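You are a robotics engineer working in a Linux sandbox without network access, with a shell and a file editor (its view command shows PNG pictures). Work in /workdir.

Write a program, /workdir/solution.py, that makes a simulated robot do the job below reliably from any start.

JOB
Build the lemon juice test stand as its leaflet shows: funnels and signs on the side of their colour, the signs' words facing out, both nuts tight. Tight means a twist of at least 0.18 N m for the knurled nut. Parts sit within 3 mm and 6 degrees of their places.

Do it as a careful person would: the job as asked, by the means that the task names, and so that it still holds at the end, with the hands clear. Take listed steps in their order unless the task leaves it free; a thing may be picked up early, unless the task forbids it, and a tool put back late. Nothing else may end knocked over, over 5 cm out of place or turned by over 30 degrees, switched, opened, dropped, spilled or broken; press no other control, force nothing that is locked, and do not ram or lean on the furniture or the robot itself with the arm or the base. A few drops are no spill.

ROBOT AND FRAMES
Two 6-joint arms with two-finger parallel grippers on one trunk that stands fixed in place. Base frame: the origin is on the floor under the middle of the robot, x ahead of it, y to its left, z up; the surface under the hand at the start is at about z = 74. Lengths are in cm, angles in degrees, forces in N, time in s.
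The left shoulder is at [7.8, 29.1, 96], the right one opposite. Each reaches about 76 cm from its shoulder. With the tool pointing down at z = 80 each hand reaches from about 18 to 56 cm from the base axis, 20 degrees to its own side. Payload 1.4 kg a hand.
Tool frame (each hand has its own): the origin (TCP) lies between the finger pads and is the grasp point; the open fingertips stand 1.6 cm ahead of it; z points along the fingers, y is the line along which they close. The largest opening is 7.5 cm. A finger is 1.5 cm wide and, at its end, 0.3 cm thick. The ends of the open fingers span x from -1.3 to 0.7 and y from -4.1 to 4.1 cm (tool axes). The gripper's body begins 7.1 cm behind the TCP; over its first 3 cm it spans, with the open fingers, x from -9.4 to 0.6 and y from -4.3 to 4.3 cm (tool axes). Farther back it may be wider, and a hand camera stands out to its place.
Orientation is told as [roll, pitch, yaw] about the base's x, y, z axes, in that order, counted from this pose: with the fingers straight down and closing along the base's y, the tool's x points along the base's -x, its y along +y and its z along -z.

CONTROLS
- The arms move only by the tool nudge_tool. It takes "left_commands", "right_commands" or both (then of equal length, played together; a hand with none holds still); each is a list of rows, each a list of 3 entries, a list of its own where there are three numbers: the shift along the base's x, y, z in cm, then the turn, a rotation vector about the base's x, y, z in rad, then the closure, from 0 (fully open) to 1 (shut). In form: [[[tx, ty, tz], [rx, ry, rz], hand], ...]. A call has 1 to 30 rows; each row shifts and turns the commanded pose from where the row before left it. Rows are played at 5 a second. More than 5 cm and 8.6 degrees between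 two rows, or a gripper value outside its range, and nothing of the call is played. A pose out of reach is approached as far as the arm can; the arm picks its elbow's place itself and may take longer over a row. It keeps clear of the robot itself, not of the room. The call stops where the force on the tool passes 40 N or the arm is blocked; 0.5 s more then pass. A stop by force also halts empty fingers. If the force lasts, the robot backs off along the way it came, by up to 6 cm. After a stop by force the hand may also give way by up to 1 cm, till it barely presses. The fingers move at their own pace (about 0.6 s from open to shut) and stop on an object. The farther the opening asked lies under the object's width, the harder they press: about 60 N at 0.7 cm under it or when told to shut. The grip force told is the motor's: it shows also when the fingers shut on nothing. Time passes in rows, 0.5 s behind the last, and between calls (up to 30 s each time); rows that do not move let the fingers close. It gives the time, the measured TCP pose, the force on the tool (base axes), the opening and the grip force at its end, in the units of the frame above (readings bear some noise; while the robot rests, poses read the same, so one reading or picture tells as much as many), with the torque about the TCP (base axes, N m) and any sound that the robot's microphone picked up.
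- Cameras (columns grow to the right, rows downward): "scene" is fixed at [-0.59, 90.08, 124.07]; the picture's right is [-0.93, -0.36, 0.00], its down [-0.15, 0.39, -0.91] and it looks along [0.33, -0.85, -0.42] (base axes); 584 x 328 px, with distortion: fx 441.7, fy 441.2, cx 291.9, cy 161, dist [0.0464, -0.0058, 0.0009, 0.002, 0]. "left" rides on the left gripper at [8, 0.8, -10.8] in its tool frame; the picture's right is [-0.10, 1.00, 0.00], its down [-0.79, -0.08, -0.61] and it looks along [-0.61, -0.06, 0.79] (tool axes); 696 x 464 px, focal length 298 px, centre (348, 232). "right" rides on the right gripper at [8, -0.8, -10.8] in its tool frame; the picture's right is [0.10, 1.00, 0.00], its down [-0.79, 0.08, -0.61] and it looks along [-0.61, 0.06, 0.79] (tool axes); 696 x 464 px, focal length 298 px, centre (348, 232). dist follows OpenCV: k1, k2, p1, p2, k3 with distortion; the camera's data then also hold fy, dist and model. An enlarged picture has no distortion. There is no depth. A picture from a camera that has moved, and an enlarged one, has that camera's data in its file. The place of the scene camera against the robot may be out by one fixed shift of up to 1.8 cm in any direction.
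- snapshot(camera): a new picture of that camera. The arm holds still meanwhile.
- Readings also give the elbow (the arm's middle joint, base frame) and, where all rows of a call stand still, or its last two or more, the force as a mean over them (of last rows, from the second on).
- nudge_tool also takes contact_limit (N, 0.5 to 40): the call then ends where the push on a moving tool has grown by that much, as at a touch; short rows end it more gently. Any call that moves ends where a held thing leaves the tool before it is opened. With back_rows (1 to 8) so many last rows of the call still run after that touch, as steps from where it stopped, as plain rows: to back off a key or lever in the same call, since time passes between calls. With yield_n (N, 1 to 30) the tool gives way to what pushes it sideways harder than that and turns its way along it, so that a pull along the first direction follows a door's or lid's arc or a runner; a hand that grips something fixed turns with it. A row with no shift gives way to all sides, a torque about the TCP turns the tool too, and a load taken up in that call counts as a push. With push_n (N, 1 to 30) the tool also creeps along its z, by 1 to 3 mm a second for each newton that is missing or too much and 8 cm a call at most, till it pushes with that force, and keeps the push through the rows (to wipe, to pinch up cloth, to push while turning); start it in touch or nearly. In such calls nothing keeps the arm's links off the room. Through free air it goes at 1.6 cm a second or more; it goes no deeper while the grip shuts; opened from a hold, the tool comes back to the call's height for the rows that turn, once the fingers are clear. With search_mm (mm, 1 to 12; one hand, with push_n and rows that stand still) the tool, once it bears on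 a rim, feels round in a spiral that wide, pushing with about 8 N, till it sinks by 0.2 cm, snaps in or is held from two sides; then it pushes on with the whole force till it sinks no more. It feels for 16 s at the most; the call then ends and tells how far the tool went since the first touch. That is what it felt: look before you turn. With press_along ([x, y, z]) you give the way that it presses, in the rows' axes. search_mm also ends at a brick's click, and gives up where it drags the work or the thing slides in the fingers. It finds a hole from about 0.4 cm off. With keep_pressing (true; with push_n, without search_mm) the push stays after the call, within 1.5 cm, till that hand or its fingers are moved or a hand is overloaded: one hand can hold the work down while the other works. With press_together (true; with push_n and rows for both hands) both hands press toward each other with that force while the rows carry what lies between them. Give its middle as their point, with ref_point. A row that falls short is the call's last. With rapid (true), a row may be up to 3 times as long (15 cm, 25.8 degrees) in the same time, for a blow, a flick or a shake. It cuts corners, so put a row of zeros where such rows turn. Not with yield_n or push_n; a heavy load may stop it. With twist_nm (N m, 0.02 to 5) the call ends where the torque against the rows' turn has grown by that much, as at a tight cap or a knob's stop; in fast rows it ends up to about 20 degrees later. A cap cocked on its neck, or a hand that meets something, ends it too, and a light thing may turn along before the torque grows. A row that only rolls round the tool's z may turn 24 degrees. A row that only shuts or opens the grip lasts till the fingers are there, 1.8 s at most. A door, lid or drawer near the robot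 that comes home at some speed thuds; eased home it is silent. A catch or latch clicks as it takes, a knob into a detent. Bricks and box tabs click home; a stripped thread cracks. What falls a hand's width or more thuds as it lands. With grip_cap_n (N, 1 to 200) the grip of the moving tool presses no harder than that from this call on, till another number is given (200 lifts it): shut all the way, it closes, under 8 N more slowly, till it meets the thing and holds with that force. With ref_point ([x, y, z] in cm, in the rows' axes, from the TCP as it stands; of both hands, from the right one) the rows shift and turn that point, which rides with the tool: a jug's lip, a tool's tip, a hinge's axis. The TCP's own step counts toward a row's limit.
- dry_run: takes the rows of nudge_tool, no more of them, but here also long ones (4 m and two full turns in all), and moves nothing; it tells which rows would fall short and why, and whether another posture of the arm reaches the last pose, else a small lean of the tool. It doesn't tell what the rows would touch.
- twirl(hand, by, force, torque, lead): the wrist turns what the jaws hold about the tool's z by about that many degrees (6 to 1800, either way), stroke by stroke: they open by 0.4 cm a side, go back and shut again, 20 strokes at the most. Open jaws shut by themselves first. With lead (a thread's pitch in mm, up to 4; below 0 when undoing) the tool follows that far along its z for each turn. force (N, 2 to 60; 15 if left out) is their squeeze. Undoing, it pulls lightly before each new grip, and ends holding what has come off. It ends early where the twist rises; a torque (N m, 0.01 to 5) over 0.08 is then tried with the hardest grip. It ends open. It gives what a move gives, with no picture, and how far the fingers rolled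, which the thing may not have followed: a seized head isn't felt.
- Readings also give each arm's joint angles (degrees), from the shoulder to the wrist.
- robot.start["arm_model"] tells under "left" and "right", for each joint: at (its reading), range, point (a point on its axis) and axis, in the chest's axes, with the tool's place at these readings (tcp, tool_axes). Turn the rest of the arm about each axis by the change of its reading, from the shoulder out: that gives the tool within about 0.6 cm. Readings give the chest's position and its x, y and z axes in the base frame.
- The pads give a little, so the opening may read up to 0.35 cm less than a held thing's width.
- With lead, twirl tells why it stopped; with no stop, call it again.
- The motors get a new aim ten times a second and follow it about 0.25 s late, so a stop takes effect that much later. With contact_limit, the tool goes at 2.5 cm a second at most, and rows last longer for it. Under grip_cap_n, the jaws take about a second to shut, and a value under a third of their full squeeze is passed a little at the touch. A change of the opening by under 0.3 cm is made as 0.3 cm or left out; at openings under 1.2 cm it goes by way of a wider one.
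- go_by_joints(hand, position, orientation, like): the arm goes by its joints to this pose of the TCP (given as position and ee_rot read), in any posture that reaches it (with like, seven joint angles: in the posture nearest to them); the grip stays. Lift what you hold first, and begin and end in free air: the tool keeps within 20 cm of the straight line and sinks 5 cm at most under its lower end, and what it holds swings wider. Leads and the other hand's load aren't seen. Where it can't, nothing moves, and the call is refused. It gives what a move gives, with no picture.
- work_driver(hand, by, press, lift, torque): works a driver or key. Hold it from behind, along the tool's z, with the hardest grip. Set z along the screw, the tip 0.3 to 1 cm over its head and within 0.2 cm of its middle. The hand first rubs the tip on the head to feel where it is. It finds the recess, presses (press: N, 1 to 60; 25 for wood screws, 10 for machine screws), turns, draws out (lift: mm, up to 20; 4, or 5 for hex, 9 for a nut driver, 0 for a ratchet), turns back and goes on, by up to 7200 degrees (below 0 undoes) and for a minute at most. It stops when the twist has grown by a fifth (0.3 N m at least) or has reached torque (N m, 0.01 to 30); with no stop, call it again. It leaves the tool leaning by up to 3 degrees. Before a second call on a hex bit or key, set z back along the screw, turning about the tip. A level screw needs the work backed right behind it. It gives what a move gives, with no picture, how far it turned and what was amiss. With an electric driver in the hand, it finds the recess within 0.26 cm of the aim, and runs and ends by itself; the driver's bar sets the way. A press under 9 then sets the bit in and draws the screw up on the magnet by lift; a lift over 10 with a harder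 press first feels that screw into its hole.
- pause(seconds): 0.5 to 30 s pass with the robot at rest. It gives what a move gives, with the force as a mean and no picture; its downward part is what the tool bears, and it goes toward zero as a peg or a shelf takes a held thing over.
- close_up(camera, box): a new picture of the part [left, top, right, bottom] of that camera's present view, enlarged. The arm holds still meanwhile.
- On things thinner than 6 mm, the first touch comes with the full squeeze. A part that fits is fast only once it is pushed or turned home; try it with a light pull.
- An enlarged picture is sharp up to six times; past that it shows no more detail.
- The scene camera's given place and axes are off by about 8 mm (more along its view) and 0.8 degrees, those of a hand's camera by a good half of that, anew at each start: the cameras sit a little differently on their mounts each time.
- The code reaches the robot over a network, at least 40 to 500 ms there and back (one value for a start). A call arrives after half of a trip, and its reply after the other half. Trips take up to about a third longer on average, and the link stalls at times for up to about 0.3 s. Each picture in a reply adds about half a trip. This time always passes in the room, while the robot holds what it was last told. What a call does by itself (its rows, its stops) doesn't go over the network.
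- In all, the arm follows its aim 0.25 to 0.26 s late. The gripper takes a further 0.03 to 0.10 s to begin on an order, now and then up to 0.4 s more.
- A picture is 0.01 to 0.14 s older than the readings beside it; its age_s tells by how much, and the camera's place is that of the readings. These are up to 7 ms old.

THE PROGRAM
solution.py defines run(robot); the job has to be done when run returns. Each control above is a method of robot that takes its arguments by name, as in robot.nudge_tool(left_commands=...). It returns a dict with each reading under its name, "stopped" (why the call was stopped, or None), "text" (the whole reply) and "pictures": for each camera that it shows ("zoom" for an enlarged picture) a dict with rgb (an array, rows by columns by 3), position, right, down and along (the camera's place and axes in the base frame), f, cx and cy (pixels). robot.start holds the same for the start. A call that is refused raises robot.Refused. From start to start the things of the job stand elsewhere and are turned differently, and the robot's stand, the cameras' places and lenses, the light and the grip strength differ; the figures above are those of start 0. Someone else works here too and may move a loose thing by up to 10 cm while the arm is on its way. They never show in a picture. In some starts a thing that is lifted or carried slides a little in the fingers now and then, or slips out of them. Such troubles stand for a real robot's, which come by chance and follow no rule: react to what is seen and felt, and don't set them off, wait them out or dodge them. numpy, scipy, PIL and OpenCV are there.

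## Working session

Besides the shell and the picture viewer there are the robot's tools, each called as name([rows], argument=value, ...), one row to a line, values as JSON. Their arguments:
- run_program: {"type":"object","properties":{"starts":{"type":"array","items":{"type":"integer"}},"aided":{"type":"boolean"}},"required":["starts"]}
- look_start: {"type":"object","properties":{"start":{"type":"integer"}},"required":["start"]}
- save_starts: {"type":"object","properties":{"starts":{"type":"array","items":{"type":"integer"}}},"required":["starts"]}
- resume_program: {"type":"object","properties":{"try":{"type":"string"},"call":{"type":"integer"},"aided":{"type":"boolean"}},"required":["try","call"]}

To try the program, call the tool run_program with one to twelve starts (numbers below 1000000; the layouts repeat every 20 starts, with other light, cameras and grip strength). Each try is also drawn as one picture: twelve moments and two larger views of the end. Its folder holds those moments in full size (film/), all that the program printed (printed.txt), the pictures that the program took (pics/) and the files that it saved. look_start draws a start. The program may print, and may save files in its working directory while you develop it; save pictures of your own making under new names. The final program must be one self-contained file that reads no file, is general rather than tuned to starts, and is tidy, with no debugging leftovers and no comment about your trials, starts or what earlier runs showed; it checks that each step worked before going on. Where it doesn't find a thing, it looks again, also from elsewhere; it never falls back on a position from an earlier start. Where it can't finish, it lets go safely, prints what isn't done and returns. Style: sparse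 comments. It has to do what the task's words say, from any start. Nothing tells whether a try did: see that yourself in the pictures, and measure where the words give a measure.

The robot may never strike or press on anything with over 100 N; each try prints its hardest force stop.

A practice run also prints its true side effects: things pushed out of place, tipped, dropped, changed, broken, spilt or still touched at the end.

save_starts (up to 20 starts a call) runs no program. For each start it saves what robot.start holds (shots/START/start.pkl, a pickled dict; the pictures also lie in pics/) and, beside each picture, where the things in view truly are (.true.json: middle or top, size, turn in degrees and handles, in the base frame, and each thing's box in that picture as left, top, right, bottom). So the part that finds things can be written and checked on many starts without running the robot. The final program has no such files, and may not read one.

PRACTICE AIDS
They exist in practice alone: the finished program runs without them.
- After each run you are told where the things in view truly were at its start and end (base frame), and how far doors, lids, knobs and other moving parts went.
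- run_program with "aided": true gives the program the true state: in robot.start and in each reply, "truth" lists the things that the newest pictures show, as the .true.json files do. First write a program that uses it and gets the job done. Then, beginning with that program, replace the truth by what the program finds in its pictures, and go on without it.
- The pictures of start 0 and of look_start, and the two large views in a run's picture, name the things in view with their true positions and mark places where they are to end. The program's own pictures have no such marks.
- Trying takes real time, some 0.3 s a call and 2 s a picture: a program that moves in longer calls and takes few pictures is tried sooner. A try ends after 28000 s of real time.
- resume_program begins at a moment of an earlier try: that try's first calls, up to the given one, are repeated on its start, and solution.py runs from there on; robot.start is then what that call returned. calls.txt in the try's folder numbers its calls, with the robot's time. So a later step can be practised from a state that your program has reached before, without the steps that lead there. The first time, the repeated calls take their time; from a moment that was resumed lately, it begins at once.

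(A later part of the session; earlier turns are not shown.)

```bash
cd /workdir && cat src/e_room.py src/f_calib.py src/g_find.py
```

```text
# ---------------------------------------------------------------- keeping clear of things

PLATFORM = block((-30, 14.5), (-42, 42), (60, 91))
TIP_ALLOWANCE = 0.8
TRAVEL_GAP = 2.5


class Room:
    """What is known to stand where, and ways for an arm through it."""

    def __init__(self, robot):
        self.robot = robot
        self.arms = left, right = [Arm(robot, "left"), Arm(robot, "right")]
        left.mate, right.mate = right, left
        self.parts = []
        self.fixtures = [(block((18, 100), (-70, 70), (60, 89)), np.eye(4))]

    def solids(self, without=()):
        held = [arm.load[0] for arm in self.arms if arm.load]
        return [s for p in self.parts if p not in without and p not in held for s in p.solids()]

    @staticmethod
    def balls(arm, q, opening, load=None):
        elbow, pitch, wrist, tool = (shift(*arm.errors[6:9]) @ T for T in chain(arm.side, q + arm.errors[:6]))
        hand = hand_balls(arm.side, opening)
        t = np.linspace(0, 1, 5)[:, None]
        links = elbow[:, None, :3, 3] * (1 - t) + pitch[:, None, :3, 3] * t
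        centres = [apply(tool, hand[:, :3]), links, wrist[:, None, :3, 3]]
        radii = [hand[:, 3] - TIP_ALLOWANCE * hand[:, 4], np.full(6, 4.2)]
        if load:
            part, held = load
            centres.append(apply(tool @ held, part.shape.skin))
            radii.append(np.zeros(len(part.shape.skin)))
        return np.concatenate(centres, 1), np.concatenate(radii)

    def clearance(self, arm, q, opening, load=None, without=(), extra=(), partner=False):
        """For each posture the least gap to anything, counted up to 4 cm."""
        centres, radii = self.balls(arm, np.atleast_2d(q), opening, load)
        gap = np.minimum(centres[..., 2] - TABLE - radii, 4)
        radii = np.broadcast_to(radii, gap.shape)
        for solid, T in self.solids(without) + self.fixtures + [(PLATFORM, np.eye(4))] + list(extra):
            near = norm(centres - apply(T, solid.middle)) < solid.radius + radii + 4
            if near.any():
                gap[near] = np.minimum(gap[near], solid.distance(apply(inv(T), centres[near])) - radii[near])
        gap = gap.min(1)
        if partner:
            mate = arm.mate
            there, sizes = self.balls(mate, mate.q[None], mate.opening, mate.load)
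            apart = norm(centres[:, ::3, None] - there[0, ::2]) - radii[:, ::3, None] - sizes[::2]
            gap = np.minimum(gap, apart.min((1, 2)) - 3)
        return gap

    def lifted(self, arm, q, height):
        """The posture about so much higher, drawn back as far as reach demands."""
        T = arm.tool_at(q)
        back = np.radians(q[0])
        ways = arm.joints(shift(*-np.outer([np.cos(back), np.sin(back)], np.arange(0, 20, 2)), height) @ T)
        good = leeway(ways) > 1
        return ways[good.argmax()] if good.any() else None

    def route(self, arm, goal):
        def gaps(q):
            return self.clearance(arm, q, arm.opening, arm.load, partner=True)

        def detours():
            heights = (3, 6, 10, 15, 21)
            ups = [[[]] + [[q] for q in (self.lifted(arm, end, h) for h in heights) if q is not None]
                   for end in (arm.q, goal)]
            plain = [(a, b) for a in ups[0] for b in ups[1]]
            yield sorted((a + b for a, b in plain), key=length)
            rng = np.random.default_rng(1)
            places = shift(*rng.uniform([24, -10, 94], [46, 42, 112], (400, 3)).T * [[1], [arm.side], [1]])
            vias = arm.joints(places @ pointing(rng.uniform(-60, 60, 400), rng.uniform(0, 45, 400)))
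            vias = vias[leeway(vias) > 2]
            vias = vias[gaps(vias) > TRAVEL_GAP]
            picks = [plain[i] for i in rng.integers(len(plain), size=len(vias))]
            yield sorted((a + [via] + b for via, (a, b) in zip(vias, picks)), key=length)

        def length(vias):
            return np.abs(np.diff([arm.q, *vias, goal], axis=0)).max(1).sum()

        ends = gaps(np.array([arm.q, goal]))
        for group in detours():
            for vias in group:
                corners = np.array([arm.q, *vias, goal])
                q = np.vstack([np.linspace(a, b, int(np.abs(b - a).max() / 2) + 2) for a, b in zip(corners, corners[1:])])
                s = np.r_[0, np.cumsum(norm(np.diff(arm.tool_at(q)[:, :3, 3], axis=0)))]
                need = np.minimum(np.minimum(ends[0] + 0.2 * s, ends[1] + 0.2 * (s[-1] - s)), TRAVEL_GAP) - 0.3
                if (gaps(q[::4]) > need[::4]).all() and (gaps(q) > need).all():
                    return corners[1:]
        raise NoWay("no free way for the arm")

    def travel(self, arm, goal):
        if np.abs(goal - arm.q).max() > 0.5:
            reply = arm.follow(self.route(arm, goal), 2.4 if arm.load else 3.0)
            if reply["stopped"]:
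                raise Trouble(reply["stopped"])

    def park(self, arm):
        goal = arm.joints(shift(27, 37 * arm.side, 105) @ pointing(0, 5))
        if np.abs(goal - arm.q).max() > 4:
            self.travel(arm, goal)

    def look(self, arm, points=None):
        """A picture; with points, an enlarged one of the region they span."""
        hands = [s for a in self.arms for s in hand_solids(a.tool, a.width)]
        box = None
        if points is not None:
            seen = apply(inv(arm.tool @ arm.camera_mount()), points)
            uv = seen[:, :2] / np.maximum(seen[:, 2:], 1) * 298 + [348, 232]
            half = np.clip((np.ptp(uv, axis=0) / [1.5, 1]).max() / 2 + 12, 42, 232) * np.array([1.5, 1])
            middle = np.clip((uv.min(0) + uv.max(0)) / 2, half, [696, 464] - half)
            if half[1] < 200:
                box = [int(round(v)) for v in (*(middle - half), *(middle + half))]
        if box is None:
            return View(self.robot.snapshot(camera=arm.name)["pictures"][arm.name], arm, hands)
        return View(self.robot.close_up(camera=arm.name, box=box)["pictures"]["zoom"], arm, hands)

    def viewpoints(self, arm, point, distances, count=1500, tilts=(-8, 48), partner=False):
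        """Free postures whose camera has the point in the clear upper part of its picture."""
        rng = np.random.default_rng(0)
        bearing = np.degrees(np.arctan2(point[1] - 30 * arm.side, point[0] - 6))
        R = pointing(bearing + rng.uniform(-65, 65, count), rng.uniform(*tilts, count))
        R = R @ turn(X, rng.uniform(-15, 15, count))
        ray = turn(Y, rng.uniform(-14, 14, count)) @ turn(X, rng.uniform(17, 25, count))
        seen = (R @ arm.camera_mount() @ ray @ shift(z=rng.uniform(*distances, count)))[:, :3, 3]
        q = arm.joints(shift(*(point - seen).T) @ R)
        q = q[(leeway(q) > 3) & (np.abs(q[:, 0]) < 85) & (q[:, 1] > -40)]
        return q[self.clearance(arm, q, arm.opening, arm.load, partner=partner) > TRAVEL_GAP] if len(q) else q

    def watch(self, arm, targets, distances, tilts, across=None, hidden_by=()):
        """Brings an arm to where its camera sees most of the edges of the targets, each (shape, pose)."""
        mate = arm.mate
        middle = np.mean([apply(pose, shape.edges[:, :3]).mean(0) for shape, pose in targets], 0)
        q = self.viewpoints(arm, middle, distances, 4000, tilts, partner=True)
        sight = (arm.tool_at(q) @ arm.mount)[:, :3, 3] - middle
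        steep = sight[:, 2] > 0.45 * norm(sight)
        q = q[steep if across is None else steep & (np.abs(sight @ across) < 0.7 * norm(sight[:, :2]))][:150]
        solids = list(hidden_by) + hand_solids(mate.tool, mate.width) + [(s, T) for shape, T in targets for s in shape.solids]
        worth = []
        for tool in arm.tool_at(q):
            eye = Eye(tool @ arm.camera_mount())
            blockers = solids + hand_solids(tool, arm.opening)
            seen = [eye.inside(eye.project(P), 12) & eye.sees(P, blockers, -0.1)
                    for P in (apply(pose, shape.edges[::3, :3]) for shape, pose in targets)]
            worth.append(np.prod([s.mean() for s in seen]) ** (2 / len(seen)) * eye.scale(middle))
        for best in np.argsort(worth)[::-1][:6]:
            try:
                return self.travel(arm, q[best])
            except NoWay:
                continue
        raise NoWay("no place to look from")
# ---------------------------------------------------------------- calibration on the slab

ERROR_SIZES = np.array([2.0] * 6 + [0.7] * 3 + [0.4] * 3 + [0.5] * 3)


def from_above(view, image, z, xs, ys):
    """The image as it lies on the level z, rows along x, and where that is in plain view."""
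    points = np.stack(np.broadcast_arrays(xs[:, None], ys[None, :], z), -1)
    uv = view.project(points)
    return sample(image, uv), view.inside(uv) & (apply(view.inverse, points)[..., 2] > 5)


def chroma(rgb):
    log = np.log(rgb.astype(np.float32) + 8)
    return np.stack([log[..., 0] - log[..., 1], log[..., 2] - log[..., 1], log[..., 1]], -1)


def slab_in(view):
    """The slab as one view shows it, found by its red and its blue ring."""
    cell = 0.3
    xs, ys = np.arange(22, 85, cell), np.arange(-35, 40, cell)
    tint, seen = from_above(view, chroma(view.smooth()), TABLE + SLAB_TOP, xs, ys)
    r = cell * np.hypot(*np.mgrid[-14:15, -14:15])
    band, around = np.abs(r - 2.4) < 0.4, (r < 1.4) | ((r > 3.3) & (r < 4))
    kernel = (band / band.sum() - around / around.sum()).astype(np.float32)
    peaks = []
    for strength in (tint[..., 0], tint[..., 1] - tint[..., 0]):
        score = cv2.filter2D(strength, -1, kernel) * ndimage.binary_erosion(seen, iterations=8)
        i, j = np.nonzero((score == ndimage.maximum_filter(score, 13)) & (score > 0.08))
        peaks.append([(score[a, b], np.array([xs[a], ys[b]])) for a, b in zip(i, j)])
    pairs = [(min(s, t), red, blue) for (s, red), (t, blue) in itertools.product(*peaks)
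             if abs(norm(red - blue) - 2 * RING_X) < 1.6]
    for _, red, blue in sorted(pairs, key=lambda pair: -pair[0])[:3]:
        yaw = np.degrees(np.arctan2(*(red - blue)[::-1]))
        guess = standing(*(red + blue) / 2, TABLE, yaw) @ shift(y=-ROW_Y)
        sight = guess[:3, 3] - view.eye
        spread = np.diag([0.25, 0.25, 0.25, 2.5, 2.5, 1.5])
        spread[:3, 2] = sight * 0.05
        fit = Fit(SHAPES["slab"], guess, spread, [view])
        if fit.match > 0.55 and fit.count > 170:
            return fit
    return None


def fingers_in(views):
    """The tool's pose in its camera, from the fingertips in the mean of several pictures."""
    first = views[0]
    arm = first.arm
    picture = dict(rgb=np.mean([v.rgb for v in views], 0), f=first.f, cx=first.centre[0] + 0.5, cy=first.centre[1] + 0.5)
    view = View(picture, arm, [])
    view.set_pose(arm.mount)
    shape = Shape([PALM], [finger_edges(FULL_OPENING)], None)
    fit = Fit(shape, np.eye(4), spread_in(arm.mount, np.eye(4), ERROR_SIZES[9:]), [view])
    return inv(arm.mount) @ fit.pose if fit.match > 0.5 else None


def calibrate(arms, sightings, fingers):
    """Sets the arms' errors so that all sightings agree on one level slab, and returns its pose."""
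    def slab_by(view, seen, errors):
        return view.arm.tool_at(view.posture, errors) @ view.arm.camera_mount(errors) @ seen

    def residuals(x):
        errors = dict(zip(arms, x[3:].reshape(2, 15)))
        slab = standing(x[0], x[1], TABLE, x[2])
        found = np.array([slab_by(view, seen, errors[view.arm]) for view, seen in sightings])
        out = [(step_to(slab, found) / [0.08, 0.08, 0.08, 0.3, 0.3, 0.15]).ravel()]
        for arm in arms:
            out.append(errors[arm] / ERROR_SIZES)
            if fingers.get(arm) is not None:
                tips = shift(z=1.0)
                out.append(step_to(tips, arm.camera_mount(errors[arm]) @ fingers[arm] @ tips) / [0.03, 0.03, 0.03, 1, 1.5, 0.3])
        return np.concatenate(out)

    first = slab_by(*sightings[0], sightings[0][0].arm.errors)
    x = np.r_[first[:2, 3], yaw_of(first), arms[0].errors, arms[1].errors]
    x = least_squares(residuals, least_squares(residuals, x).x, loss="soft_l1", f_scale=2).x
    for arm, errors in zip(arms, x[3:].reshape(2, 15)):
        arm.errors = errors
    return standing(x[0], x[1], TABLE, x[2])


def telling_postures(room, arm, slab, count):
    """Views of the slab that tell most about the arm's errors, in a short order."""
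    q = room.viewpoints(arm, apply(slab, [0, 0, SLAB_TOP]), (30, 56), 6000)
    q = q[(np.abs(q[:, 0]) < 65) & (q[:, 1] > -15)]
    cameras = arm.tool_at(q) @ arm.camera_mount()
    ends = apply(inv(cameras) @ slab, grid((-14.8, 14.8), (-6, 6), [SLAB_TOP]))
    uv = ends[..., :2] / ends[..., 2:]
    good = (np.abs(uv) < [1.05, 0.7]).all((1, 2)) & (uv[..., 1].max(1) < -0.05) & (uv[..., 1].min(1) > -0.68)
    good &= cameras[:, 2, 3] - TABLE > 0.5 * norm(cameras[:, :3, 3] - slab[:3, 3])
    q, seen = q[good], inv(cameras[good]) @ slab
    if not len(q):
        return []
    slopes = [step_to(slab, arm.tool_at(q, e) @ arm.camera_mount(e) @ seen) for e in arm.errors + np.diag(ERROR_SIZES) / 10]
    J = np.stack(slopes, -1) * 10 / np.array([0.08, 0.08, 0.08, 0.3, 0.3, 0.15])[:, None]
    gains, known, chosen = np.swapaxes(J, 1, 2) @ J, np.eye(15), []
    for _ in range(count):
        best = np.linalg.slogdet(known + gains)[1].argmax()
        known = known + gains[best]
        gains[np.abs(q - q[best]).max(1) < 12] = 0
        chosen.append(q[best])
    return sorted(chosen, key=lambda posture: posture[5])


# ---------------------------------------------------------------- finding things by colour

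ANY = 9.0
# Ranges of log red/green, log blue/green and log green, each less that of the table's wood.
COLOURS = dict(
    table=((-0.05, 0.07), (-0.12, 0.07), (-ANY, ANY)),
    red=((0.35, ANY), (-0.15, ANY), (-ANY, ANY)),
    blue=((-ANY, -0.3), (0.45, ANY), (-ANY, ANY)),
    cone=((-ANY, -0.03), (-ANY, -0.4), (-ANY, ANY)),
    nut=((-0.12, 0.45), (-ANY, -0.14), (-ANY, ANY)),
    bridge=((0.03, 0.26), (0.02, 0.28), (-1.3, -0.15)),
    post=((0.08, 0.32), (-0.12, 0.24), (-ANY, -0.5)),
    sieve=((-0.27, -0.1), (0.2, 0.45), (-0.9, ANY)),
    slab=((-0.27, -0.1), (0.2, 0.45), (-0.9, ANY)),
    glass=((-0.24, -0.025), (0.05, 0.4), (-0.8, ANY)))
RACK_SIGNS, RACK_POSTS = (4.4, -3.15, 1.4), (3.6, 2.65, 0.4)


def likeness(tint, colour):
    low, high = np.array(COLOURS[colour], np.float32).T
    return np.clip(0.5 + (np.minimum(tint - low, high - tint) / np.float32([0.03, 0.04, 0.2])).min(-1), 0, 1)


def wood_of(views):
    points = grid(np.arange(36, 62, 1.5), np.arange(-42, 52, 1.5), [TABLE])
    tints = []
    for view in views:
        uv = view.project(points)
        tints.append(chroma(sample(view.rgb, uv[view.inside(uv) & view.sees(points, view.hands, 0.5)])))
    return np.median(np.vstack(tints), 0)


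def uncovered(view, solids, area=None):
    """1 where the picture shows none of the solids, none of the hands and nothing beyond the area."""
    mask = np.ones(view.rgb.shape[:2], np.uint8)
    if area:
        v, u = np.indices(mask.shape)
        rays = np.dstack([u - view.centre[0], v - view.centre[1], np.full(u.shape, view.f)]) @ view.pose[:3, :3].T
        x, y, _ = (view.eye + rays * (TABLE - view.eye[2]) / np.minimum(rays[..., 2:], -1)).transpose(2, 0, 1)
        mask[(x < area[0]) | (x > area[1]) | (y < area[2]) | (y > area[3])] = 0
    for solid, T in view.hands + solids:
        corners = apply(T, solid.corners)
        if apply(view.inverse, corners)[:, 2].max() > 1:
            cv2.fillConvexPoly(mask, cv2.convexHull(view.project(corners).round().astype(np.int32)), 0)
    mask[[0, -1]] = mask[:, [0, -1]] = 0
    return cv2.erode(mask, np.ones((5, 5))).astype(np.float32)


class Poll:
    """Asks the views that have a point in sight whether they see a colour there."""

    def __init__(self, views, colour, solids, area=None):
        self.views, self.maps = views, []
        for view in views:
            mask = uncovered(view, solids, area)
            self.maps.append(np.dstack([likeness(chroma(view.smooth()) - view.arm.wood, colour) * mask, mask]))

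    def __call__(self, points):
        """The share of the views that do, and the number of views."""
        both = sum(sample(m, np.clip(v.project(points), -9, 999)) for v, m in zip(self.views, self.maps))
        return both[..., 0] / (both[..., 1] + 0.05), both[..., 1]

    def share(self, points):
        share, seen = self(points)
        return (share * seen).sum() / seen.sum() if seen.sum() >= 3 else np.nan


def peaks(poll, spots, area, solids, count, apart):
    """The likeliest places (score, x, y) in an area for a thing with these spots of colour."""
    xs, ys = np.arange(area[0], area[1], 0.5), np.arange(area[2], area[3], 0.5)
    cells = grid(xs, ys, [TABLE])
    likely = poll(cells[:, None] + spots[::len(spots) // 3 + 1])[0].mean(1) > 0.15
    score = np.zeros(len(cells))
    if likely.any():
        share, seen = poll(cells[likely, None] + spots)
        score[likely] = (share.mean(1) - 0.5 * share.std(1)) * (seen.mean(1) > 0.7)
    for solid, T in solids:
        score[solid.distance(apply(inv(T), cells + [0, 0, 1])) < 0.6] = 0
    score = ndimage.gaussian_filter(score.reshape(len(xs), len(ys)), 1).ravel()
    found = []
    for _ in range(count):
        near = norm(cells - cells[score.argmax()]) < apart
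        top = np.maximum(score - 0.85 * score.max(), 0) * near + 1e-12
        found.append((score.max(), *(top @ cells[:, :2] / top.sum())))
        score[near] = 0
    return found


def best_views(views, shape, pose, solids, count):
    def worth(view):
        points = apply(pose, shape.edges[::3, :3])
        seen = view.inside(view.project(points)) & view.sees(points, view.hands + solids)
        return seen.mean() ** 3 * view.scale(pose[:3, 3])
    return sorted(views, key=worth, reverse=True)[:count]


def tab_yaw(poll, pose):
    yaws = np.arange(0, 360, 3.0)
    tab = grid((-0.4, 0.4), (-5.0, -5.8), [4.9])
    share, body = (poll(apply(standing(*pose[:3, 3], yaws), tab * [wide, 1, 1]))[0] for wide in (1, 4))
    return yaws[ndimage.gaussian_filter1d(share.mean(1) - 0.4 * body.mean(1), 1.5, mode="wrap").argmax()]


def find_bridge(views, area, solids):
    xs, ys = np.arange(area[0], area[1], 0.4), np.arange(area[2], area[3], 0.4)
    cells = grid(xs, ys, [TABLE + BRIDGE_TOP])
    share, _ = Poll(views, "bridge", solids)(cells)
    labels, count = ndimage.label(ndimage.binary_opening(share.reshape(len(xs), len(ys)) > 0.5, iterations=2))
    labels, _ = ndimage.label(ndimage.binary_dilation(labels, iterations=5))
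    inside = labels.ravel() * (share > 0.5)
    if not count or np.bincount(inside)[1:].max() < 300:
        return None
    points = cells[inside == np.bincount(inside)[1:].argmax() + 1, :2]
    middle, size, angle = cv2.minAreaRect(points.astype(np.float32))
    guess = standing(*middle, TABLE, angle + 90 * (size[1] > size[0]))
    fit = Fit(SHAPES["bridge"], guess, [0.5, 0.5, 0.05, 0, 0, 2], best_views(views, SHAPES["bridge"], guess, solids, 3), solids)
    return fit.pose if fit.match > 0.25 else None


def find_rack(views, area, solids):
    spots = grid([0], (-1.5, 0, 1.5), (3.0, 5.6))
    found = [peaks(Poll(views, colour, solids), spots, area, solids, 3, 5) for colour in ("red", "blue")]
    best = None
    for red, blue in itertools.product(*found):
        between = np.subtract(blue[1:], red[1:])
        if min(red[0], blue[0]) > 0.15 and abs(norm(between) - 2 * RACK_SIGNS[0]) < 2.5:
            guess = standing(*np.add(red[1:], blue[1:]) / 2, TABLE, np.degrees(np.arctan2(*between[::-1])))
            guess = guess @ shift(y=-RACK_SIGNS[1])
            shape = joined(("rack", np.zeros(3)), *((kind, T[:3, 3]) for kind, _, T in rack_seats()))
            fit = Fit(shape, guess, [0.6, 0.8, 0.05, 0, 0, 5], best_views(views, shape, guess, solids, 4), solids)
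            if fit.match > (best.match if best else 0.2):
                best = fit
    return best and best.pose


def rack_seats():
    return [(kind, colour, shift(s * x, y, z))
            for kind, colours, (x, y, z) in (("sign", ("red", "blue"), RACK_SIGNS), ("post", (None, None), RACK_POSTS))
            for s, colour in zip((-1, 1), colours)]


def find_table(views, slab):
    """The table's bounds (front, back, right, left), and solids for the walls and the leaflet."""
    xs, ys = np.arange(10, 115, 0.5), np.arange(-80, 85, 0.5)
    share, seen = Poll(views, "table", [])(grid(xs, ys, [TABLE]))
    share, seen = share.reshape(len(xs), len(ys)), seen.reshape(len(xs), len(ys))
    wood = ndimage.binary_opening(share > 0.45, iterations=2)
    rows, columns = xs[wood.sum(1) > 50], ys[wood.sum(0) > 30]
    bounds = rows.min(), rows.max(), columns.min(), columns.max()
    walls = [block((14, 130), (bounds[2] - 30, bounds[2]), (60, 170)), block((14, 130), (bounds[3], bounds[3] + 30), (60, 170))]
    behind = xs > apply(slab, SHAPES["slab"].solids[0].corners)[:, 0].max() + 5
    paper, _ = Poll(views, "slab", [])(grid(xs, ys, [TABLE]))
    paper = (paper.reshape(share.shape) > 0.5) & behind[:, None] & (xs < bounds[1] - 6)[:, None]
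    paper &= (ys > bounds[2] + 6) & (ys < bounds[3] - 6)
    labels, count = ndimage.label(ndimage.binary_opening(ndimage.binary_closing(paper, iterations=2), iterations=7))
    if count:
        i, j = np.nonzero(labels == np.bincount(labels.ravel())[1:].argmax() + 1)
        front = xs[i] < xs[i].min() + 13
        foot = cv2.convexHull(np.float32([xs[i], ys[j]]).T[front])[:, 0]
        walls.append(Solid([(x + dx, y, z) for x, y in foot for dx, z in ((-0.5, 72), (7, 106), (14, 72))]))
    return bounds, [(wall, np.eye(4)) for wall in walls]


def find_loose(views, part, area, table, solids, count=1):
    """Poses at which upright parts like this one stand on the table."""
    shape, poses = part.shape, []
    poll = Poll(views, part.colour, solids, table if part.kind == "glass" else None)
    for score, x, y in peaks(poll, shape.spots, area, solids, count + 2, 1.6 * shape.radius):
        guess = standing(x, y)
        if part.kind == "funnel":
            guess = standing(x, y, TABLE, tab_yaw(poll, guess))
        spread = [0.35, 0.35, 0.03, 0, 0, 4 * (part.kind == "funnel")]
        fit = Fit(shape, guess, spread, best_views(views, shape, guess, solids, 3), solids)
        if score > 0.35:
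            poses.append((score + fit.match, fit.pose))
    return [pose for _, pose in sorted(poses, key=lambda found: -found[0])[:count]]
```

```bash
cd /workdir && cat src/h_plan.py src/i_survey.py
```

```text
# ---------------------------------------------------------------- choosing grasps

TILTS = (-30, -15, 0, 7, 14, 21, 28, 35, 42, 49, 56)
BACK_OFF = 4.0


class Grasp:
    """A tool pose in a part's frame, the opening to come with, and the width between the pads."""

    def __init__(self, pose, opening, width, cost=0.0):
        self.pose, self.opening, self.width, self.cost = pose, opening, width, cost


def pinch(x, y, tips, depth, heading, tilt):
    """The tool pose with the fingertips down at the height tips, and their last stretch centred on x, y."""
    face = grid(np.arange(-3, 0.61, 0.05), [0], np.arange(-1, 1.61, 0.05))
    face = apply(pointing(0, tilt), face[face[:, 0] >= finger_back(face[:, 2])])
    low = face[:, 2].min()
    ahead = face[face[:, 2] < low + depth, 0].mean() if tilt else 0.0
    return standing(x, y, tips, heading) @ shift(-ahead, 0, -low) @ pointing(0, tilt)


def make_grasps():
    def family(places, tips, depth, opening, width, cost=0.0, tilts=TILTS, best=None):
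        level = {tilt: pinch(0, 0, tips, depth, 0, tilt) for tilt in tilts}
        return [Grasp(standing(x, y, 0, heading) @ level[tilt], opening, width, cost + (best is not None) * max(0, (best or 0) - tilt) / 10)
                for x, y, heading in places for tilt in tilts]

    def centred(step, first=0):
        return [(0, 0, heading) for heading in range(first, 360, step)]

    rim = [(4.08 * np.sin(np.radians(a)), -4.08 * np.cos(np.radians(a)), a + side)
           for a in range(45, 316, 15) for side in (0, 180)]
    return dict(
        sign=family(centred(180, 90), 2.3, 1.8, 7.5, 5.6) + family(centred(180), 2.7, 1.8, 2.2, 0.4, 1.0),
        glass=family(centred(15), 4.8, 1.8, 6.4, 4.3),
        post=family(centred(90), 7.5, 1.8, 3.8, 1.8),
        bridge=family(centred(180, 90), 0.3, 0.9, 7.5, 6.9, tilts=TILTS[2:]),
        nut=family(centred(15), 0.3, 1.2, 4.4, 2.55),
        funnel=family(rim, 4.55, 0.8, 2.2, 0.45, 1.0) + family([(0, -5.4, 90), (0, -5.4, 270)], 4.0, 1.4, 3.2, 1.4, best=35),
        sieve=family(centred(90), 1.6, 1.4, 3.2, 1.36),
        cone=family(centred(15), 0.8, 1.2, 6.4, 4.45))


GRASPS = make_grasps()


def effort(arm, tools, lift):
    """How awkward it is to take or leave a thing with these tool poses; inf where it can't be done."""
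    q = arm.joints(tools)
    room = leeway(q)
    able = room > 1
    for there in (shift(z=lift) @ tools[able], tools[able] @ shift(z=-BACK_OFF)):
        room[able] = np.minimum(room[able], leeway(arm.joints(there)))
    tilt = 180 - lean_of(tools)
    cost = 4 / np.maximum(room, 1) + (tilt / 50) ** 2 + (q[..., 4] / 60) ** 2 + (q[..., 5] / 150) ** 2 + (q[..., 0] / 90) ** 4
    return np.where(room > 1.5, cost, np.inf)


def plan(room, part, goals, stops=(), lift=3.0, fussy=None, shunned=()):
    """The easiest series of (arm, grasp, pose) that takes a part to one of the goals, by way of stops if need be.

    fussy adds a cost to the tool poses at the goals."""
    grasps = GRASPS[part.kind]
    held, own = np.array([g.pose for g in grasps]), np.array([g.cost for g in grasps])
    poses = np.array([part.pose, *goals, *stops])
    ends, cost = slice(1, 1 + len(goals)), np.full((len(poses), 2, len(grasps)), np.inf)

    def rate(nodes):
        for a, arm in enumerate(room.arms):
            cost[nodes, a] = effort(arm, poses[nodes, None] @ held, lift) + own / 2

    def cheapest(legs):
        reached, trail = np.r_[0.0, np.full(len(poses) - 1, np.inf)], []
        flat = cost.reshape(len(poses), -1)
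        for _ in range(legs):
            lifted = reached[:, None] + flat
            source = lifted.argmin(0)
            arrived = lifted.min(0) + flat
            trail.append((source, arrived.argmin(1)))
            reached = arrived.min(1)
            goal = reached[ends].argmin() + 1
            total, node, path = reached[goal], goal, []
            reached[:ends.stop] = np.inf
        for source, choice in trail[::-1]:
            path.insert(0, (source[choice[node]], *divmod(choice[node], len(grasps)), node))
            node = path[0][0]
        return total + 3.0 * legs, path

    checked = set()

    def clear(node, a):
        """Strikes the grasps that would touch something there; tells if that was known already."""
        if (node, a) in checked:
            return True
        checked.add((node, a))
        arm = room.arms[a]
        for opening in {g.opening for g in grasps}:
            which = np.flatnonzero(np.isfinite(cost[node, a]) & [g.opening == opening for g in grasps])
            for before, after in ((np.eye(4), np.eye(4)), (np.eye(4), shift(z=-BACK_OFF)), (shift(z=lift), np.eye(4))):
                if len(which):
                    gap = room.clearance(arm, arm.joints(before @ poses[node] @ held[which] @ after), opening, without=[part])
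                    cost[node, a, which[gap < 0.85]] = np.inf
                    which = which[gap >= 0.85]
        return False

    def search(most):
        while True:
            total, path = min((cheapest(legs) for legs in range(1, most + 1)), key=lambda found: found[0])
            if not np.isfinite(total) or all([clear(n, a) for start, a, _, end in path for n in (start, end)]):
                return total, path

    rate(slice(0, ends.stop))
    if fussy:
        cost[ends] += fussy(poses[ends, None] @ held)[:, None]
    for arm, grasp in shunned:
        cost[0, room.arms.index(arm), grasps.index(grasp)] += 2
    total, path = search(1)
    if total > 8 and len(stops):
        rate(slice(ends.stop, None))
        total, path = search(3)
    if not np.isfinite(total):
        raise Trouble("no grasp gets it there")
    return [(room.arms[a], grasps[g], poses[end]) for _, a, g, end in path]


def turned(pose, period, step=15):
    return [pose @ turn(Z, angle) for angle in np.arange(0, 360, period or step)]


def free_poses(room, part, margin=2.2, keep_out=(), count=14):
    """Free places on the table for a part, well spread, in many headings."""
    front, _, right, left = room.table
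    places = grid(np.arange(max(front, 22), 60, 1.5), np.arange(right, left, 1.5), [TABLE])
    yaws = np.arange(0, 360, 15) + yaw_of(part.pose)
    long = part.kind == "bridge"
    outline = grid(np.arange(-14, 15, 2), (-2.8, 0, 2.8), [0]) if long else ring(part.shape.radius, 0, 12)
    outline = np.vstack([outline, np.zeros(3)])
    poses = standing(*places.T[:, :, None], yaws[:12] if long else yaws[:1]).reshape(-1, 4, 4)
    points = apply(poses, outline)
    gap = np.minimum(points[..., 0] - front + 1.0, np.minimum(points[..., 1] - right, left - points[..., 1]) - 3).min(1)
    for solid, T in room.solids([part]) + room.fixtures + list(keep_out):
        points[..., 2] = np.clip(apply(T, solid.corners)[:, 2].mean(), TABLE, TABLE + 5)
        gap = np.minimum(gap, solid.distance(apply(inv(T), points)).min(1))
    poses, gap = poses[gap > margin], gap[gap > margin]
    worth = np.minimum(gap, 5) - 0.15 * np.abs(poses[:, 0, 3] - 35) - 0.06 * np.abs(poses[:, 1, 3])
    found = []
    while len(found) < count * (4 if long else 1) and np.isfinite(worth).any():
        found.append(poses[worth.argmax()])
        d = step_to(found[-1], poses)
        worth[(norm(d[:, :2]) < 6) & (np.abs(d[:, 5]) < 20)] = -np.inf
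    return [T for pose in found for T in turned(pose, 180 * long)]
# ---------------------------------------------------------------- the first look round

LOOSE = (("funnel", "red", 1), ("funnel", "blue", 1), ("cone", None, 2), ("sieve", None, 2), ("nut", None, 2), ("glass", None, 2))


def look_from(room, x, y, z, tilt):
    """Both hands go to a place high over the table, mirrored, and take a picture."""
    send({arm: arm.with_lead(arm.timed([arm.joints(shift(x, y * arm.side, z) @ pointing(0, tilt))], 3)) for arm in room.arms})
    return [room.look(arm) for arm in room.arms]


def calibrate_on_slab(room):
    views, sightings = [], []

    def add(view):
        views.append(view)
        fit = slab_in(view)
        if fit:
            sightings.append((view, view.inverse @ fit.pose))

    for count, place in enumerate(((25, 27, 107, 0), (33, 25, 109, 25), (30, 18, 108, 12), (36, 20, 104, 20))):
        if count < 2 or len(sightings) < 2:
            for view in look_from(room, *place):
                add(view)
    if not sightings:
        raise Trouble("the slab is nowhere to be seen")
    slab = calibrate(room.arms, sightings, {})
    room.fixtures.append((block((slab[0, 3] + 4, 120), (-70, 70), (60, 108)), np.eye(4)))
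    for arm in room.arms:
        room.park(arm.mate)
        for q in telling_postures(room, arm, slab, 7):
            room.travel(arm, q)
            add(room.look(arm))
    room.park(room.arms[1])
    own = {arm: [view for view in views if view.arm is arm] for arm in room.arms}
    slab = calibrate(room.arms, sightings, {arm: fingers_in(own[arm]) for arm in room.arms})
    say('calibrated', len(sightings), slab[:2, 3], yaw_of(slab), [a.errors for a in room.arms]) #dev
    for view in views:
        tool = view.arm.tool_at(view.posture)
        view.set_pose(tool @ view.arm.camera_mount())
        view.hands = hand_solids(tool, FULL_OPENING)
    for arm in room.arms:
        arm.wood = wood_of(own[arm])
    return slab, views


def take_stock(room, slab, views):
    """Lists the parts that the views show; tells if those are all."""
    room.table, fixtures = find_table(views, slab)
    front, back, right, left = room.table
    area, top = (front + 0.5, min(back, front + 58), right + 1, left - 1), (front + 1, back - 1, right + 1, left - 1)
    room.parts, leaflet = [Part("slab", slab)], fixtures[2:]
    bridge = find_bridge(views, area, room.solids())
    if bridge is not None:
        room.parts.append(Part("bridge", bridge))
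    for kind, colour, count in LOOSE:
        if kind == "sieve":
            rack = find_rack(views, area, room.solids() + leaflet)
            if rack is not None:
                room.parts += [Part("rack", rack)] + [Part(k, rack @ T, c) for k, c, T in rack_seats()]
        poses = find_loose(views, Part(kind, None, colour), area, top, room.solids() + leaflet, count)
        room.parts += [Part(kind, pose, colour) for pose in poses]
    return fixtures, len(room.parts) == 17


def survey(room):
    slab, views = calibrate_on_slab(room)
    rounds = (((-24, 18, 100, 0), (-24, 40, 100, 0), (-14, 38, 102, 14)), ((-30, 30, 102, -10), (-12, 20, 104, 25), (-10, 42, 104, 35)))
    for places in rounds:
        for ahead, y, z, tilt in places:
            views += look_from(room, np.clip(slab[0, 3] + ahead, 25, 42), y, z, tilt)
        fixtures, complete = take_stock(room, slab, views)
        if complete:
            break
    room.fixtures = fixtures
    say('stock', np.array(room.table), [(p.name, p.pose[:2, 3], round(float(yaw_of(p.pose)))) for p in room.parts]) #dev
```

```bash
cd /workdir && cat src/j_hands.py src/k_job.py
```

```text
# ---------------------------------------------------------------- taking and placing

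GRIP_FORCE = dict(sign=25, glass=14, post=30, bridge=30, nut=25, funnel=30, sieve=25, cone=20)
# How far a part is inside what takes it.
DEPTH = dict(sign=1.0, glass=0.7, post=1.6, bridge=2.2, nut=0.4, funnel=2.4, sieve=1.0, cone=2.5)


def corners_of(part, pose=None):
    return apply(part.pose if pose is None else pose, np.vstack([s.corners for s in part.shape.solids]))


def in_the_way(room, *parts):
    held = [s for arm in room.arms if arm.load and arm.load[0] not in parts for s in arm.load[0].solids(arm.tool @ arm.load[1])]
    return room.solids(parts) + held


def fit_standing(room, part, views, sideways=0.3, turning=1.5):
    spread = [sideways, sideways, 0.12, 0.4, 0.4, turning if part.shape.period else 0]
    fit = Fit(part.shape, upright(part.pose), spread, views, in_the_way(room, part))
    say('    see', part.name, round(fit.match, 2), round(fit.weakest, 2), fit.count, step_to(part.pose, fit.pose)) #dev
    return fit


def fit_held(room, arm, views, looseness=1.0):
    part, held = arm.load
    tool = arm.tool
    sigmas = np.array([0.12, 0.04, 0.12, 0.8, 2.0, 0.8]) * looseness
    fit = Fit(part.shape, tool @ held, spread_in(tool, tool @ held, sigmas), views, in_the_way(room, part))
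    say('    held', part.name, round(fit.match, 2), round(fit.weakest, 2), fit.count, step_to(held, inv(tool) @ fit.pose)) #dev
    if fit.good:
        arm.load = part, inv(tool) @ fit.pose
    return fit if fit.good or looseness > 2 else fit_held(room, arm, views, 3.0)


def find_again(room, arm, part):
    """Looks round the place where a part was last seen, from farther off each time."""
    x, y = part.pose[:2, 3]
    front, back, right, left = room.table
    top = front + 1, back - 1, right + 1, left - 1
    area = max(x - 15, front), min(x + 15, back), max(y - 15, right), min(y + 15, left)
    views, fixtures = [room.look(arm)], room.fixtures
    room.fixtures = fixtures + [(drum((13, 0), (13, part.shape.height)), standing(x, y))]
    try:
        q = room.viewpoints(arm, np.array([x, y, TABLE]), (28, 42))
        for bearing in (0, -40, 40):
            sight = np.array([x, y]) - (arm.tool_at(q) @ arm.mount)[:, :2, 3]
            turned_off = np.degrees(np.arctan2(sight[:, 1], sight[:, 0])) - bearing
            room.travel(arm, q[(np.abs(turned_off) + 2 * np.abs(norm(sight) - 15)).argmin()])
            views.append(room.look(arm))
    finally:
        room.fixtures = fixtures
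    solids = room.solids([part]) + fixtures[2:]
    poses = [find_bridge(views, area, solids)] if part.kind == "bridge" else find_loose(views, part, area, top, solids)
    if not poses or poses[0] is None:
        raise Trouble(f"the {part.name} is not to be found")
    part.pose = poses[0]
    say('    found again', part.pose[:2, 3]) #dev


def pick(room, arm, part, grasp):
    """Takes the part and lifts it. False if a closer look calls for another plan."""
    room.park(arm.mate)
    arm.opening = grasp.opening
    room.travel(arm, arm.joints(part.pose @ grasp.pose @ shift(z=-BACK_OFF)))
    view = room.look(arm, np.vstack([corners_of(part, shift(d, d) @ part.pose) for d in (-0.7, 0.7)]))
    fit = fit_standing(room, part, [view], 0.4, 25 if part.kind == "sieve" else 3)
    if not fit.good:
        find_again(room, arm, part)
        return False
    change = step_to(part.pose, fit.pose)
    part.pose = upright(fit.pose)
    if abs(change[5]) > 6 or norm(change[:3]) > 1.2:
        return False
    tool = part.pose @ grasp.pose
    arm.follow(np.vstack([arm.straight(A, B) for A, B in ((arm.tool, tool @ shift(z=-3)), (tool @ shift(z=-3), tool))]), 1.0)
    say('    came', step_to(arm.tool, tool)) #dev
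    arm.trim(tool, np.eye(4), 0.08, 4)
    if abs(arm.tool[2, 3] - tool[2, 3]) > 0.12:
        arm.sink(arm.tool[2, 3] - tool[2, 3], np.eye(4))
        say('    sank', step_to(arm.tool, tool)) #dev
    held = inv(arm.tool) @ part.pose
    arm.grip(0, GRIP_FORCE[part.kind])
    say('    width', arm.width) #dev
    arm.load = part, shift(y=-(held @ grasp.pose)[1, 3]) @ held
    fit_held(room, arm, [room.look(arm, corners_of(part))])
    arm.line(shift(z=lift_for(part)) @ arm.tool)
    fit_held(room, arm, [room.look(arm, corners_of(part, arm.tool @ arm.load[1]))], 0.6)
    return True


def lift_for(part):
    return dict(sign=3.0, post=3.6).get(part.kind, max(2.5, DEPTH[part.kind] + 1.4))


def let_go(room, arm, opening):
    part, held = arm.load
    arm.relax()
    part.pose = upright(arm.tool @ held)
    arm.load = None
    arm.grip(opening)
    arm.line(arm.tool @ shift(z=-BACK_OFF))


def fit_support(room, support, views, shape=None, apart=(), looseness=1.0):
    guess = upright(support.pose) if looseness >= 1 else support.pose
    fit = Fit(shape or support.shape, guess, np.array([0.25, 0.25, 0.2, 0.6, 0.6, 0.7]) * looseness, views,
              in_the_way(room, support, *apart))
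    say('    base', support.name, round(fit.match, 2), round(fit.weakest, 2), fit.count, step_to(support.pose, fit.pose)) #dev
    if fit.good:
        support.pose = fit.pose
    return fit


def aim(room, arm, seat, yaw, looseness=0.4):
    """Looks at the held part and its seat together; gives the pose that the part is to have."""
    part, held = arm.load
    if part.kind == "bridge":
        posts = [seat.below("post", s) for s in (-1, 1)]
        views = [room.look(arm)] + [room.look(arm, apply(post.pose, ring(3, POST_TOP))) for post in posts]
        fit_held(room, arm, views, 0.7)
        fit_support(room, seat.support, views, SHAPES["frame"], posts, looseness)
        return seat.pose() @ turn(Z, yaw)
    views = [room.look(arm)] if seat.support.kind in ("slab", "bridge") else []
    views.append(room.look(arm, np.vstack([corners_of(part, arm.tool @ held), corners_of(part, seat.pose())])))
    fit_held(room, arm, views[-1:], 0.7)
    fit_support(room, seat.support, views, looseness=looseness)
    return seat.pose() @ turn(Z, yaw)


def insert(room, arm, seat, goal):
    part = arm.load[0]
    depth, yaw = DEPTH[part.kind], yaw_of(inv(seat.pose()) @ goal)
    radius, entered = part.shape.radius if part.shape.period else 0.1, min(0.4, depth / 2)

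    def tool_for(height):
        return shift(z=height) @ goal @ inv(arm.load[1])

    def height():
        return (arm.tool @ arm.load[1])[2, 3] - goal[2, 3]

    room.travel(arm, arm.joints(tool_for(depth + 1.4)))
    goal = aim(room, arm, seat, yaw, 1.0)
    for attempt in range(8):
        arm.line(tool_for(depth + 0.35), 0.8, free=not attempt)
        say('    came', step_to(goal, arm.tool @ arm.load[1])) #dev
        arm.trim(shift(z=depth) @ goal, arm.load[1], 0.07, 3, radius)
        goal = aim(room, arm, seat, yaw)
        arm.trim(shift(z=depth - 0.05) @ goal, arm.load[1], radius=radius)
        arm.sink(height() - depth + 0.6, arm.load[1])
        say('    probe', depth, step_to(goal, arm.tool @ arm.load[1])) #dev
        if height() > depth - entered:
            arm.wiggle(2.5, arm.load[1])
            say('    wiggle', step_to(goal, arm.tool @ arm.load[1])) #dev
        if height() < depth - entered:
            arm.line(shift(z=-height() - 0.2) @ arm.tool, 0.6, free=False)
            say('    down', step_to(goal, arm.tool @ arm.load[1])) #dev
            arm.wiggle(3, arm.load[1])
        goal = aim(room, arm, seat, yaw)
        say('    seen', step_to(goal, arm.tool @ arm.load[1])) #dev
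        truth(part.kind) #dev
        if height() < min(0.3, depth / 2):
            return
        arm.line(shift(z=depth + 0.8 - height()) @ arm.tool, 0.5, free=False)
    raise Trouble(f"the {part.name} does not go in")


def set_down(room, arm, pose):
    held = arm.load[1]
    room.travel(arm, arm.joints(shift(z=2.5) @ pose @ inv(held)))
    fit_held(room, arm, [room.look(arm, corners_of(arm.load[0], arm.tool @ held))], 0.7)
    arm.line(shift(z=-0.25) @ pose @ inv(arm.load[1]), 0.7, free=False)


# ---------------------------------------------------------------- the nuts

PITCH, THREAD, NUT_OPENING, TIGHTENING = 0.1, 0.6, 3.8, 0.35


def widest_sweep(room, nut):
    """The arm, the hold and the headings with which a nut can be turned farthest at a stroke."""
    headings, options = np.arange(-140, 141, 10.0), []
    for arm, tilt in itertools.product(room.arms, range(0, 50, 7)):
        hold = pinch(0, 0, 0.55, 1.0, 0, tilt)
        able = np.ones(len(headings), bool)
        for height in (-THREAD, 3.0):
            q = arm.joints(standing(*nut.pose[:2, 3], nut.pose[2, 3] + height, headings) @ hold)
            able &= leeway(q) > 4
        able[able] = room.clearance(arm, q[able], NUT_OPENING, without=[nut]) > 1 if able.any() else False
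        labels, count = ndimage.label(able)
        for run in (headings[labels == k + 1] for k in range(count)):
            span = min(np.ptp(run), 180)
            options.append((span - 1.5 * tilt, arm, hold, run.mean() + span / 2, span))
    if not options or max(option[4] for option in options) < 30:
        raise NoWay("the nut is out of reach")
    return max(options, key=lambda option: option[0])[1:]


def swing(arm, nut, hold, start, end, speed, press=0.0, **options):
    """Swings the hand round the nut's axis; gives the heading reached and the reply."""
    headings = np.linspace(start, end, int(abs(end - start) / 4) + 2)
    heights = nut.pose[2, 3] + np.minimum(headings - start, 0) * PITCH / 360
    path = arm.timed(arm.joints(standing(*nut.pose[:2, 3], heights, headings) @ hold)[1:], speed)
    push = np.array([arm.bracing(np.array([0, 0, -press]), np.eye(4), q) for q in path])
    reply = arm.send(arm.with_lead(path) + push, **options)
    return end + wrap(yaw_of(arm.tool @ inv(hold)) - end), reply


def screw_on(room, seat):
    """Runs a nut down its stud stroke by stroke, then tightens it."""
    nut = seat.part
    arm, hold, start, span = widest_sweep(room, nut)

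    def gap():
        views = [room.look(arm), room.look(arm, corners_of(nut))]
        fit_support(room, seat.support, views)
        fit = fit_standing(room, nut, views[1:])
        if not fit.good:
            raise Trouble("the nut is not on its stud")
        nut.pose = upright(fit.pose)
        truth('nut') #dev
        return step_to(seat.pose(), nut.pose)[Z] + THREAD

    def stroke(angle, speed, grip, twist, press=0.0):
        arm.grip(0, grip)
        heading, reply = swing(arm, nut, hold, start, start - angle, speed, press, twist_nm=twist)
        say('   stroke', round(start - heading), arm.width, reply[arm.name + '_torque']) #dev
        arm.relax()
        arm.grip(NUT_OPENING)
        nut.pose = shift(z=(heading - start) * PITCH / 360) @ nut.pose
        swing(arm, nut, hold, heading, start, 5)
        return "torque" in (reply["stopped"] or "")

    def tighten():
        arm.grip(0, 45)
        heading, tight = start, False
        while not tight and heading > start - span + 8:
            swing(arm, nut, hold, heading, heading - 7, 1.5)
            heading -= 7
            before, after = arm.joints(standing(*nut.pose[:3, 3], heading + np.array([1, -1])) @ hold)
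            torque = arm.twist((after - before) / 2)
            say('   tighten', start - heading, round(torque, 2), arm.width, room.robot.last[arm.name + '_torque']) #dev
            tight = torque > TIGHTENING
        arm.relax()
        arm.grip(NUT_OPENING)
        return tight

    room.park(arm.mate)
    arm.opening = NUT_OPENING
    room.travel(arm, arm.joints(standing(*nut.pose[:3, 3] + [0, 0, 3], start) @ hold))
    gap()
    arm.line(standing(*nut.pose[:3, 3], start) @ hold)
    for count in range(int(360 * 10 / span)):
        if count % 3 == 0:
            left = gap()
            say('   gap', left) #dev
        if stroke(span, 5, 15, 0.2, 1.5 * (left > THREAD - 0.15)) and gap() < 0.15:
            if tighten():
                arm.line(shift(z=3) @ arm.tool)
                return
            swing(arm, nut, hold, yaw_of(arm.tool @ inv(hold)), start, 5)
    raise Trouble("the nut does not get tight")
# ---------------------------------------------------------------- the job

class Seat:
    """A place in the stand: on top of its supports, at an offset in the first one's frame."""

    def __init__(self, room, kind, side):
        self.room, self.kind, self.side = room, kind, side
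        self.colour = ("red" if side > 0 else "blue") if kind in ("sign", "funnel") else kind
        self.part = None

    def below(self, kind, side=None):
        return next(s.part for s in self.room.seats if s.kind == kind and side in (None, s.side))

    @property
    def support(self):
        if self.kind in ("nut", "funnel"):
            return self.below("bridge")
        if self.kind in ("sieve", "cone"):
            return self.below("funnel" if self.kind == "sieve" else "sieve", self.side)
        return self.room.parts[0]

    def pose(self):
        slab, T, s = self.room.parts[0].pose, self.support.pose, self.side
        if self.kind in ("nut", "funnel"):
            T = T @ turn(Z, 180 * (abs(yaw_of(inv(slab) @ T)) > 90))
        x, y, rim = dict(
            sign=(SLOT_X, SLOT_Y, SLAB_TOP), glass=(RING_X, ROW_Y, SLAB_TOP), post=(SOCKET_X, ROW_Y, SLAB_TOP),
            bridge=(0, ROW_Y, SLAB_TOP - DEPTH["post"] + POST_TOP), nut=(SOCKET_X, 0, POST_TOP - POST_WOOD),
            funnel=(RING_X, 0, BRIDGE_TOP), sieve=(0, 0, FUNNEL_TOP), cone=(0, 0, 3.2))[self.kind]
        T = T @ shift(s * x, y, rim - DEPTH[self.kind])
        return standing(*T[:3, 3], yaw_of(slab)) if self.kind == "sieve" else T


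def fill(room, seat):
    free = [p for p in room.parts if (p.kind, p.colour) == (seat.kind, seat.colour) and not p.done]
    part = min(free, key=lambda p: norm(p.pose[:2, 3] - seat.pose()[:2, 3]))
    for _ in range(6):
        stops = [] if part.kind in ("sign", "post", "bridge") else free_poses(room, part)
        fussy = (lambda tools: (180 - lean_of(tools)) / 2) if part.kind == "nut" else None
        legs = plan(room, part, turned(seat.pose(), part.shape.period), stops, lift_for(part), fussy)
        arm, grasp, goal = legs[0]
        say(room.robot.t, len(room.robot.log), part.name, seat.side, [(a.name, round(180 - lean_of(g.pose)), T[:2, 3]) for a, g, T in legs]) #dev
        try:
            if not pick(room, arm, part, grasp):
                continue
            if len(legs) > 1:
                set_down(room, arm, goal)
                let_go(room, arm, grasp.opening)
                continue
            insert(room, arm, seat, goal)
        except Trouble as trouble:
            if "left the tool" not in str(trouble):
                raise
            say('    DROP', (arm.tool @ arm.load[1])[:3, 3]); truth(part.kind) #dev
            part.pose = standing(*(arm.tool @ arm.load[1])[:2, 3])
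            arm.load = None
            arm.grip(FULL_OPENING)
            find_again(room, arm, part)
            continue
        let_go(room, arm, grasp.opening)
        fit = fit_standing(room, part, [room.look(arm, corners_of(part))])
        part.pose, part.done, seat.part = fit.pose, True, part
        say('    result', step_to(seat.pose(), part.pose)) #dev
        return


def build(room):
    for seat in room.seats:
        if seat.part is None:
            fill(room, seat)
            if seat.kind == "nut":
                screw_on(room, seat)
            checkpoint(room, f'{seat.kind}{seat.side}') #dev


def run(robot):
    room = Room(robot)
    survey(room)
    room.seats = [Seat(room, kind, side) for kind in ("sign", "glass", "post", "bridge", "nut", "funnel", "sieve", "cone")
                  for side in ((0,) if kind == "bridge" else (1, -1))]
    checkpoint(room, 'survey') #dev
    build(room)
```

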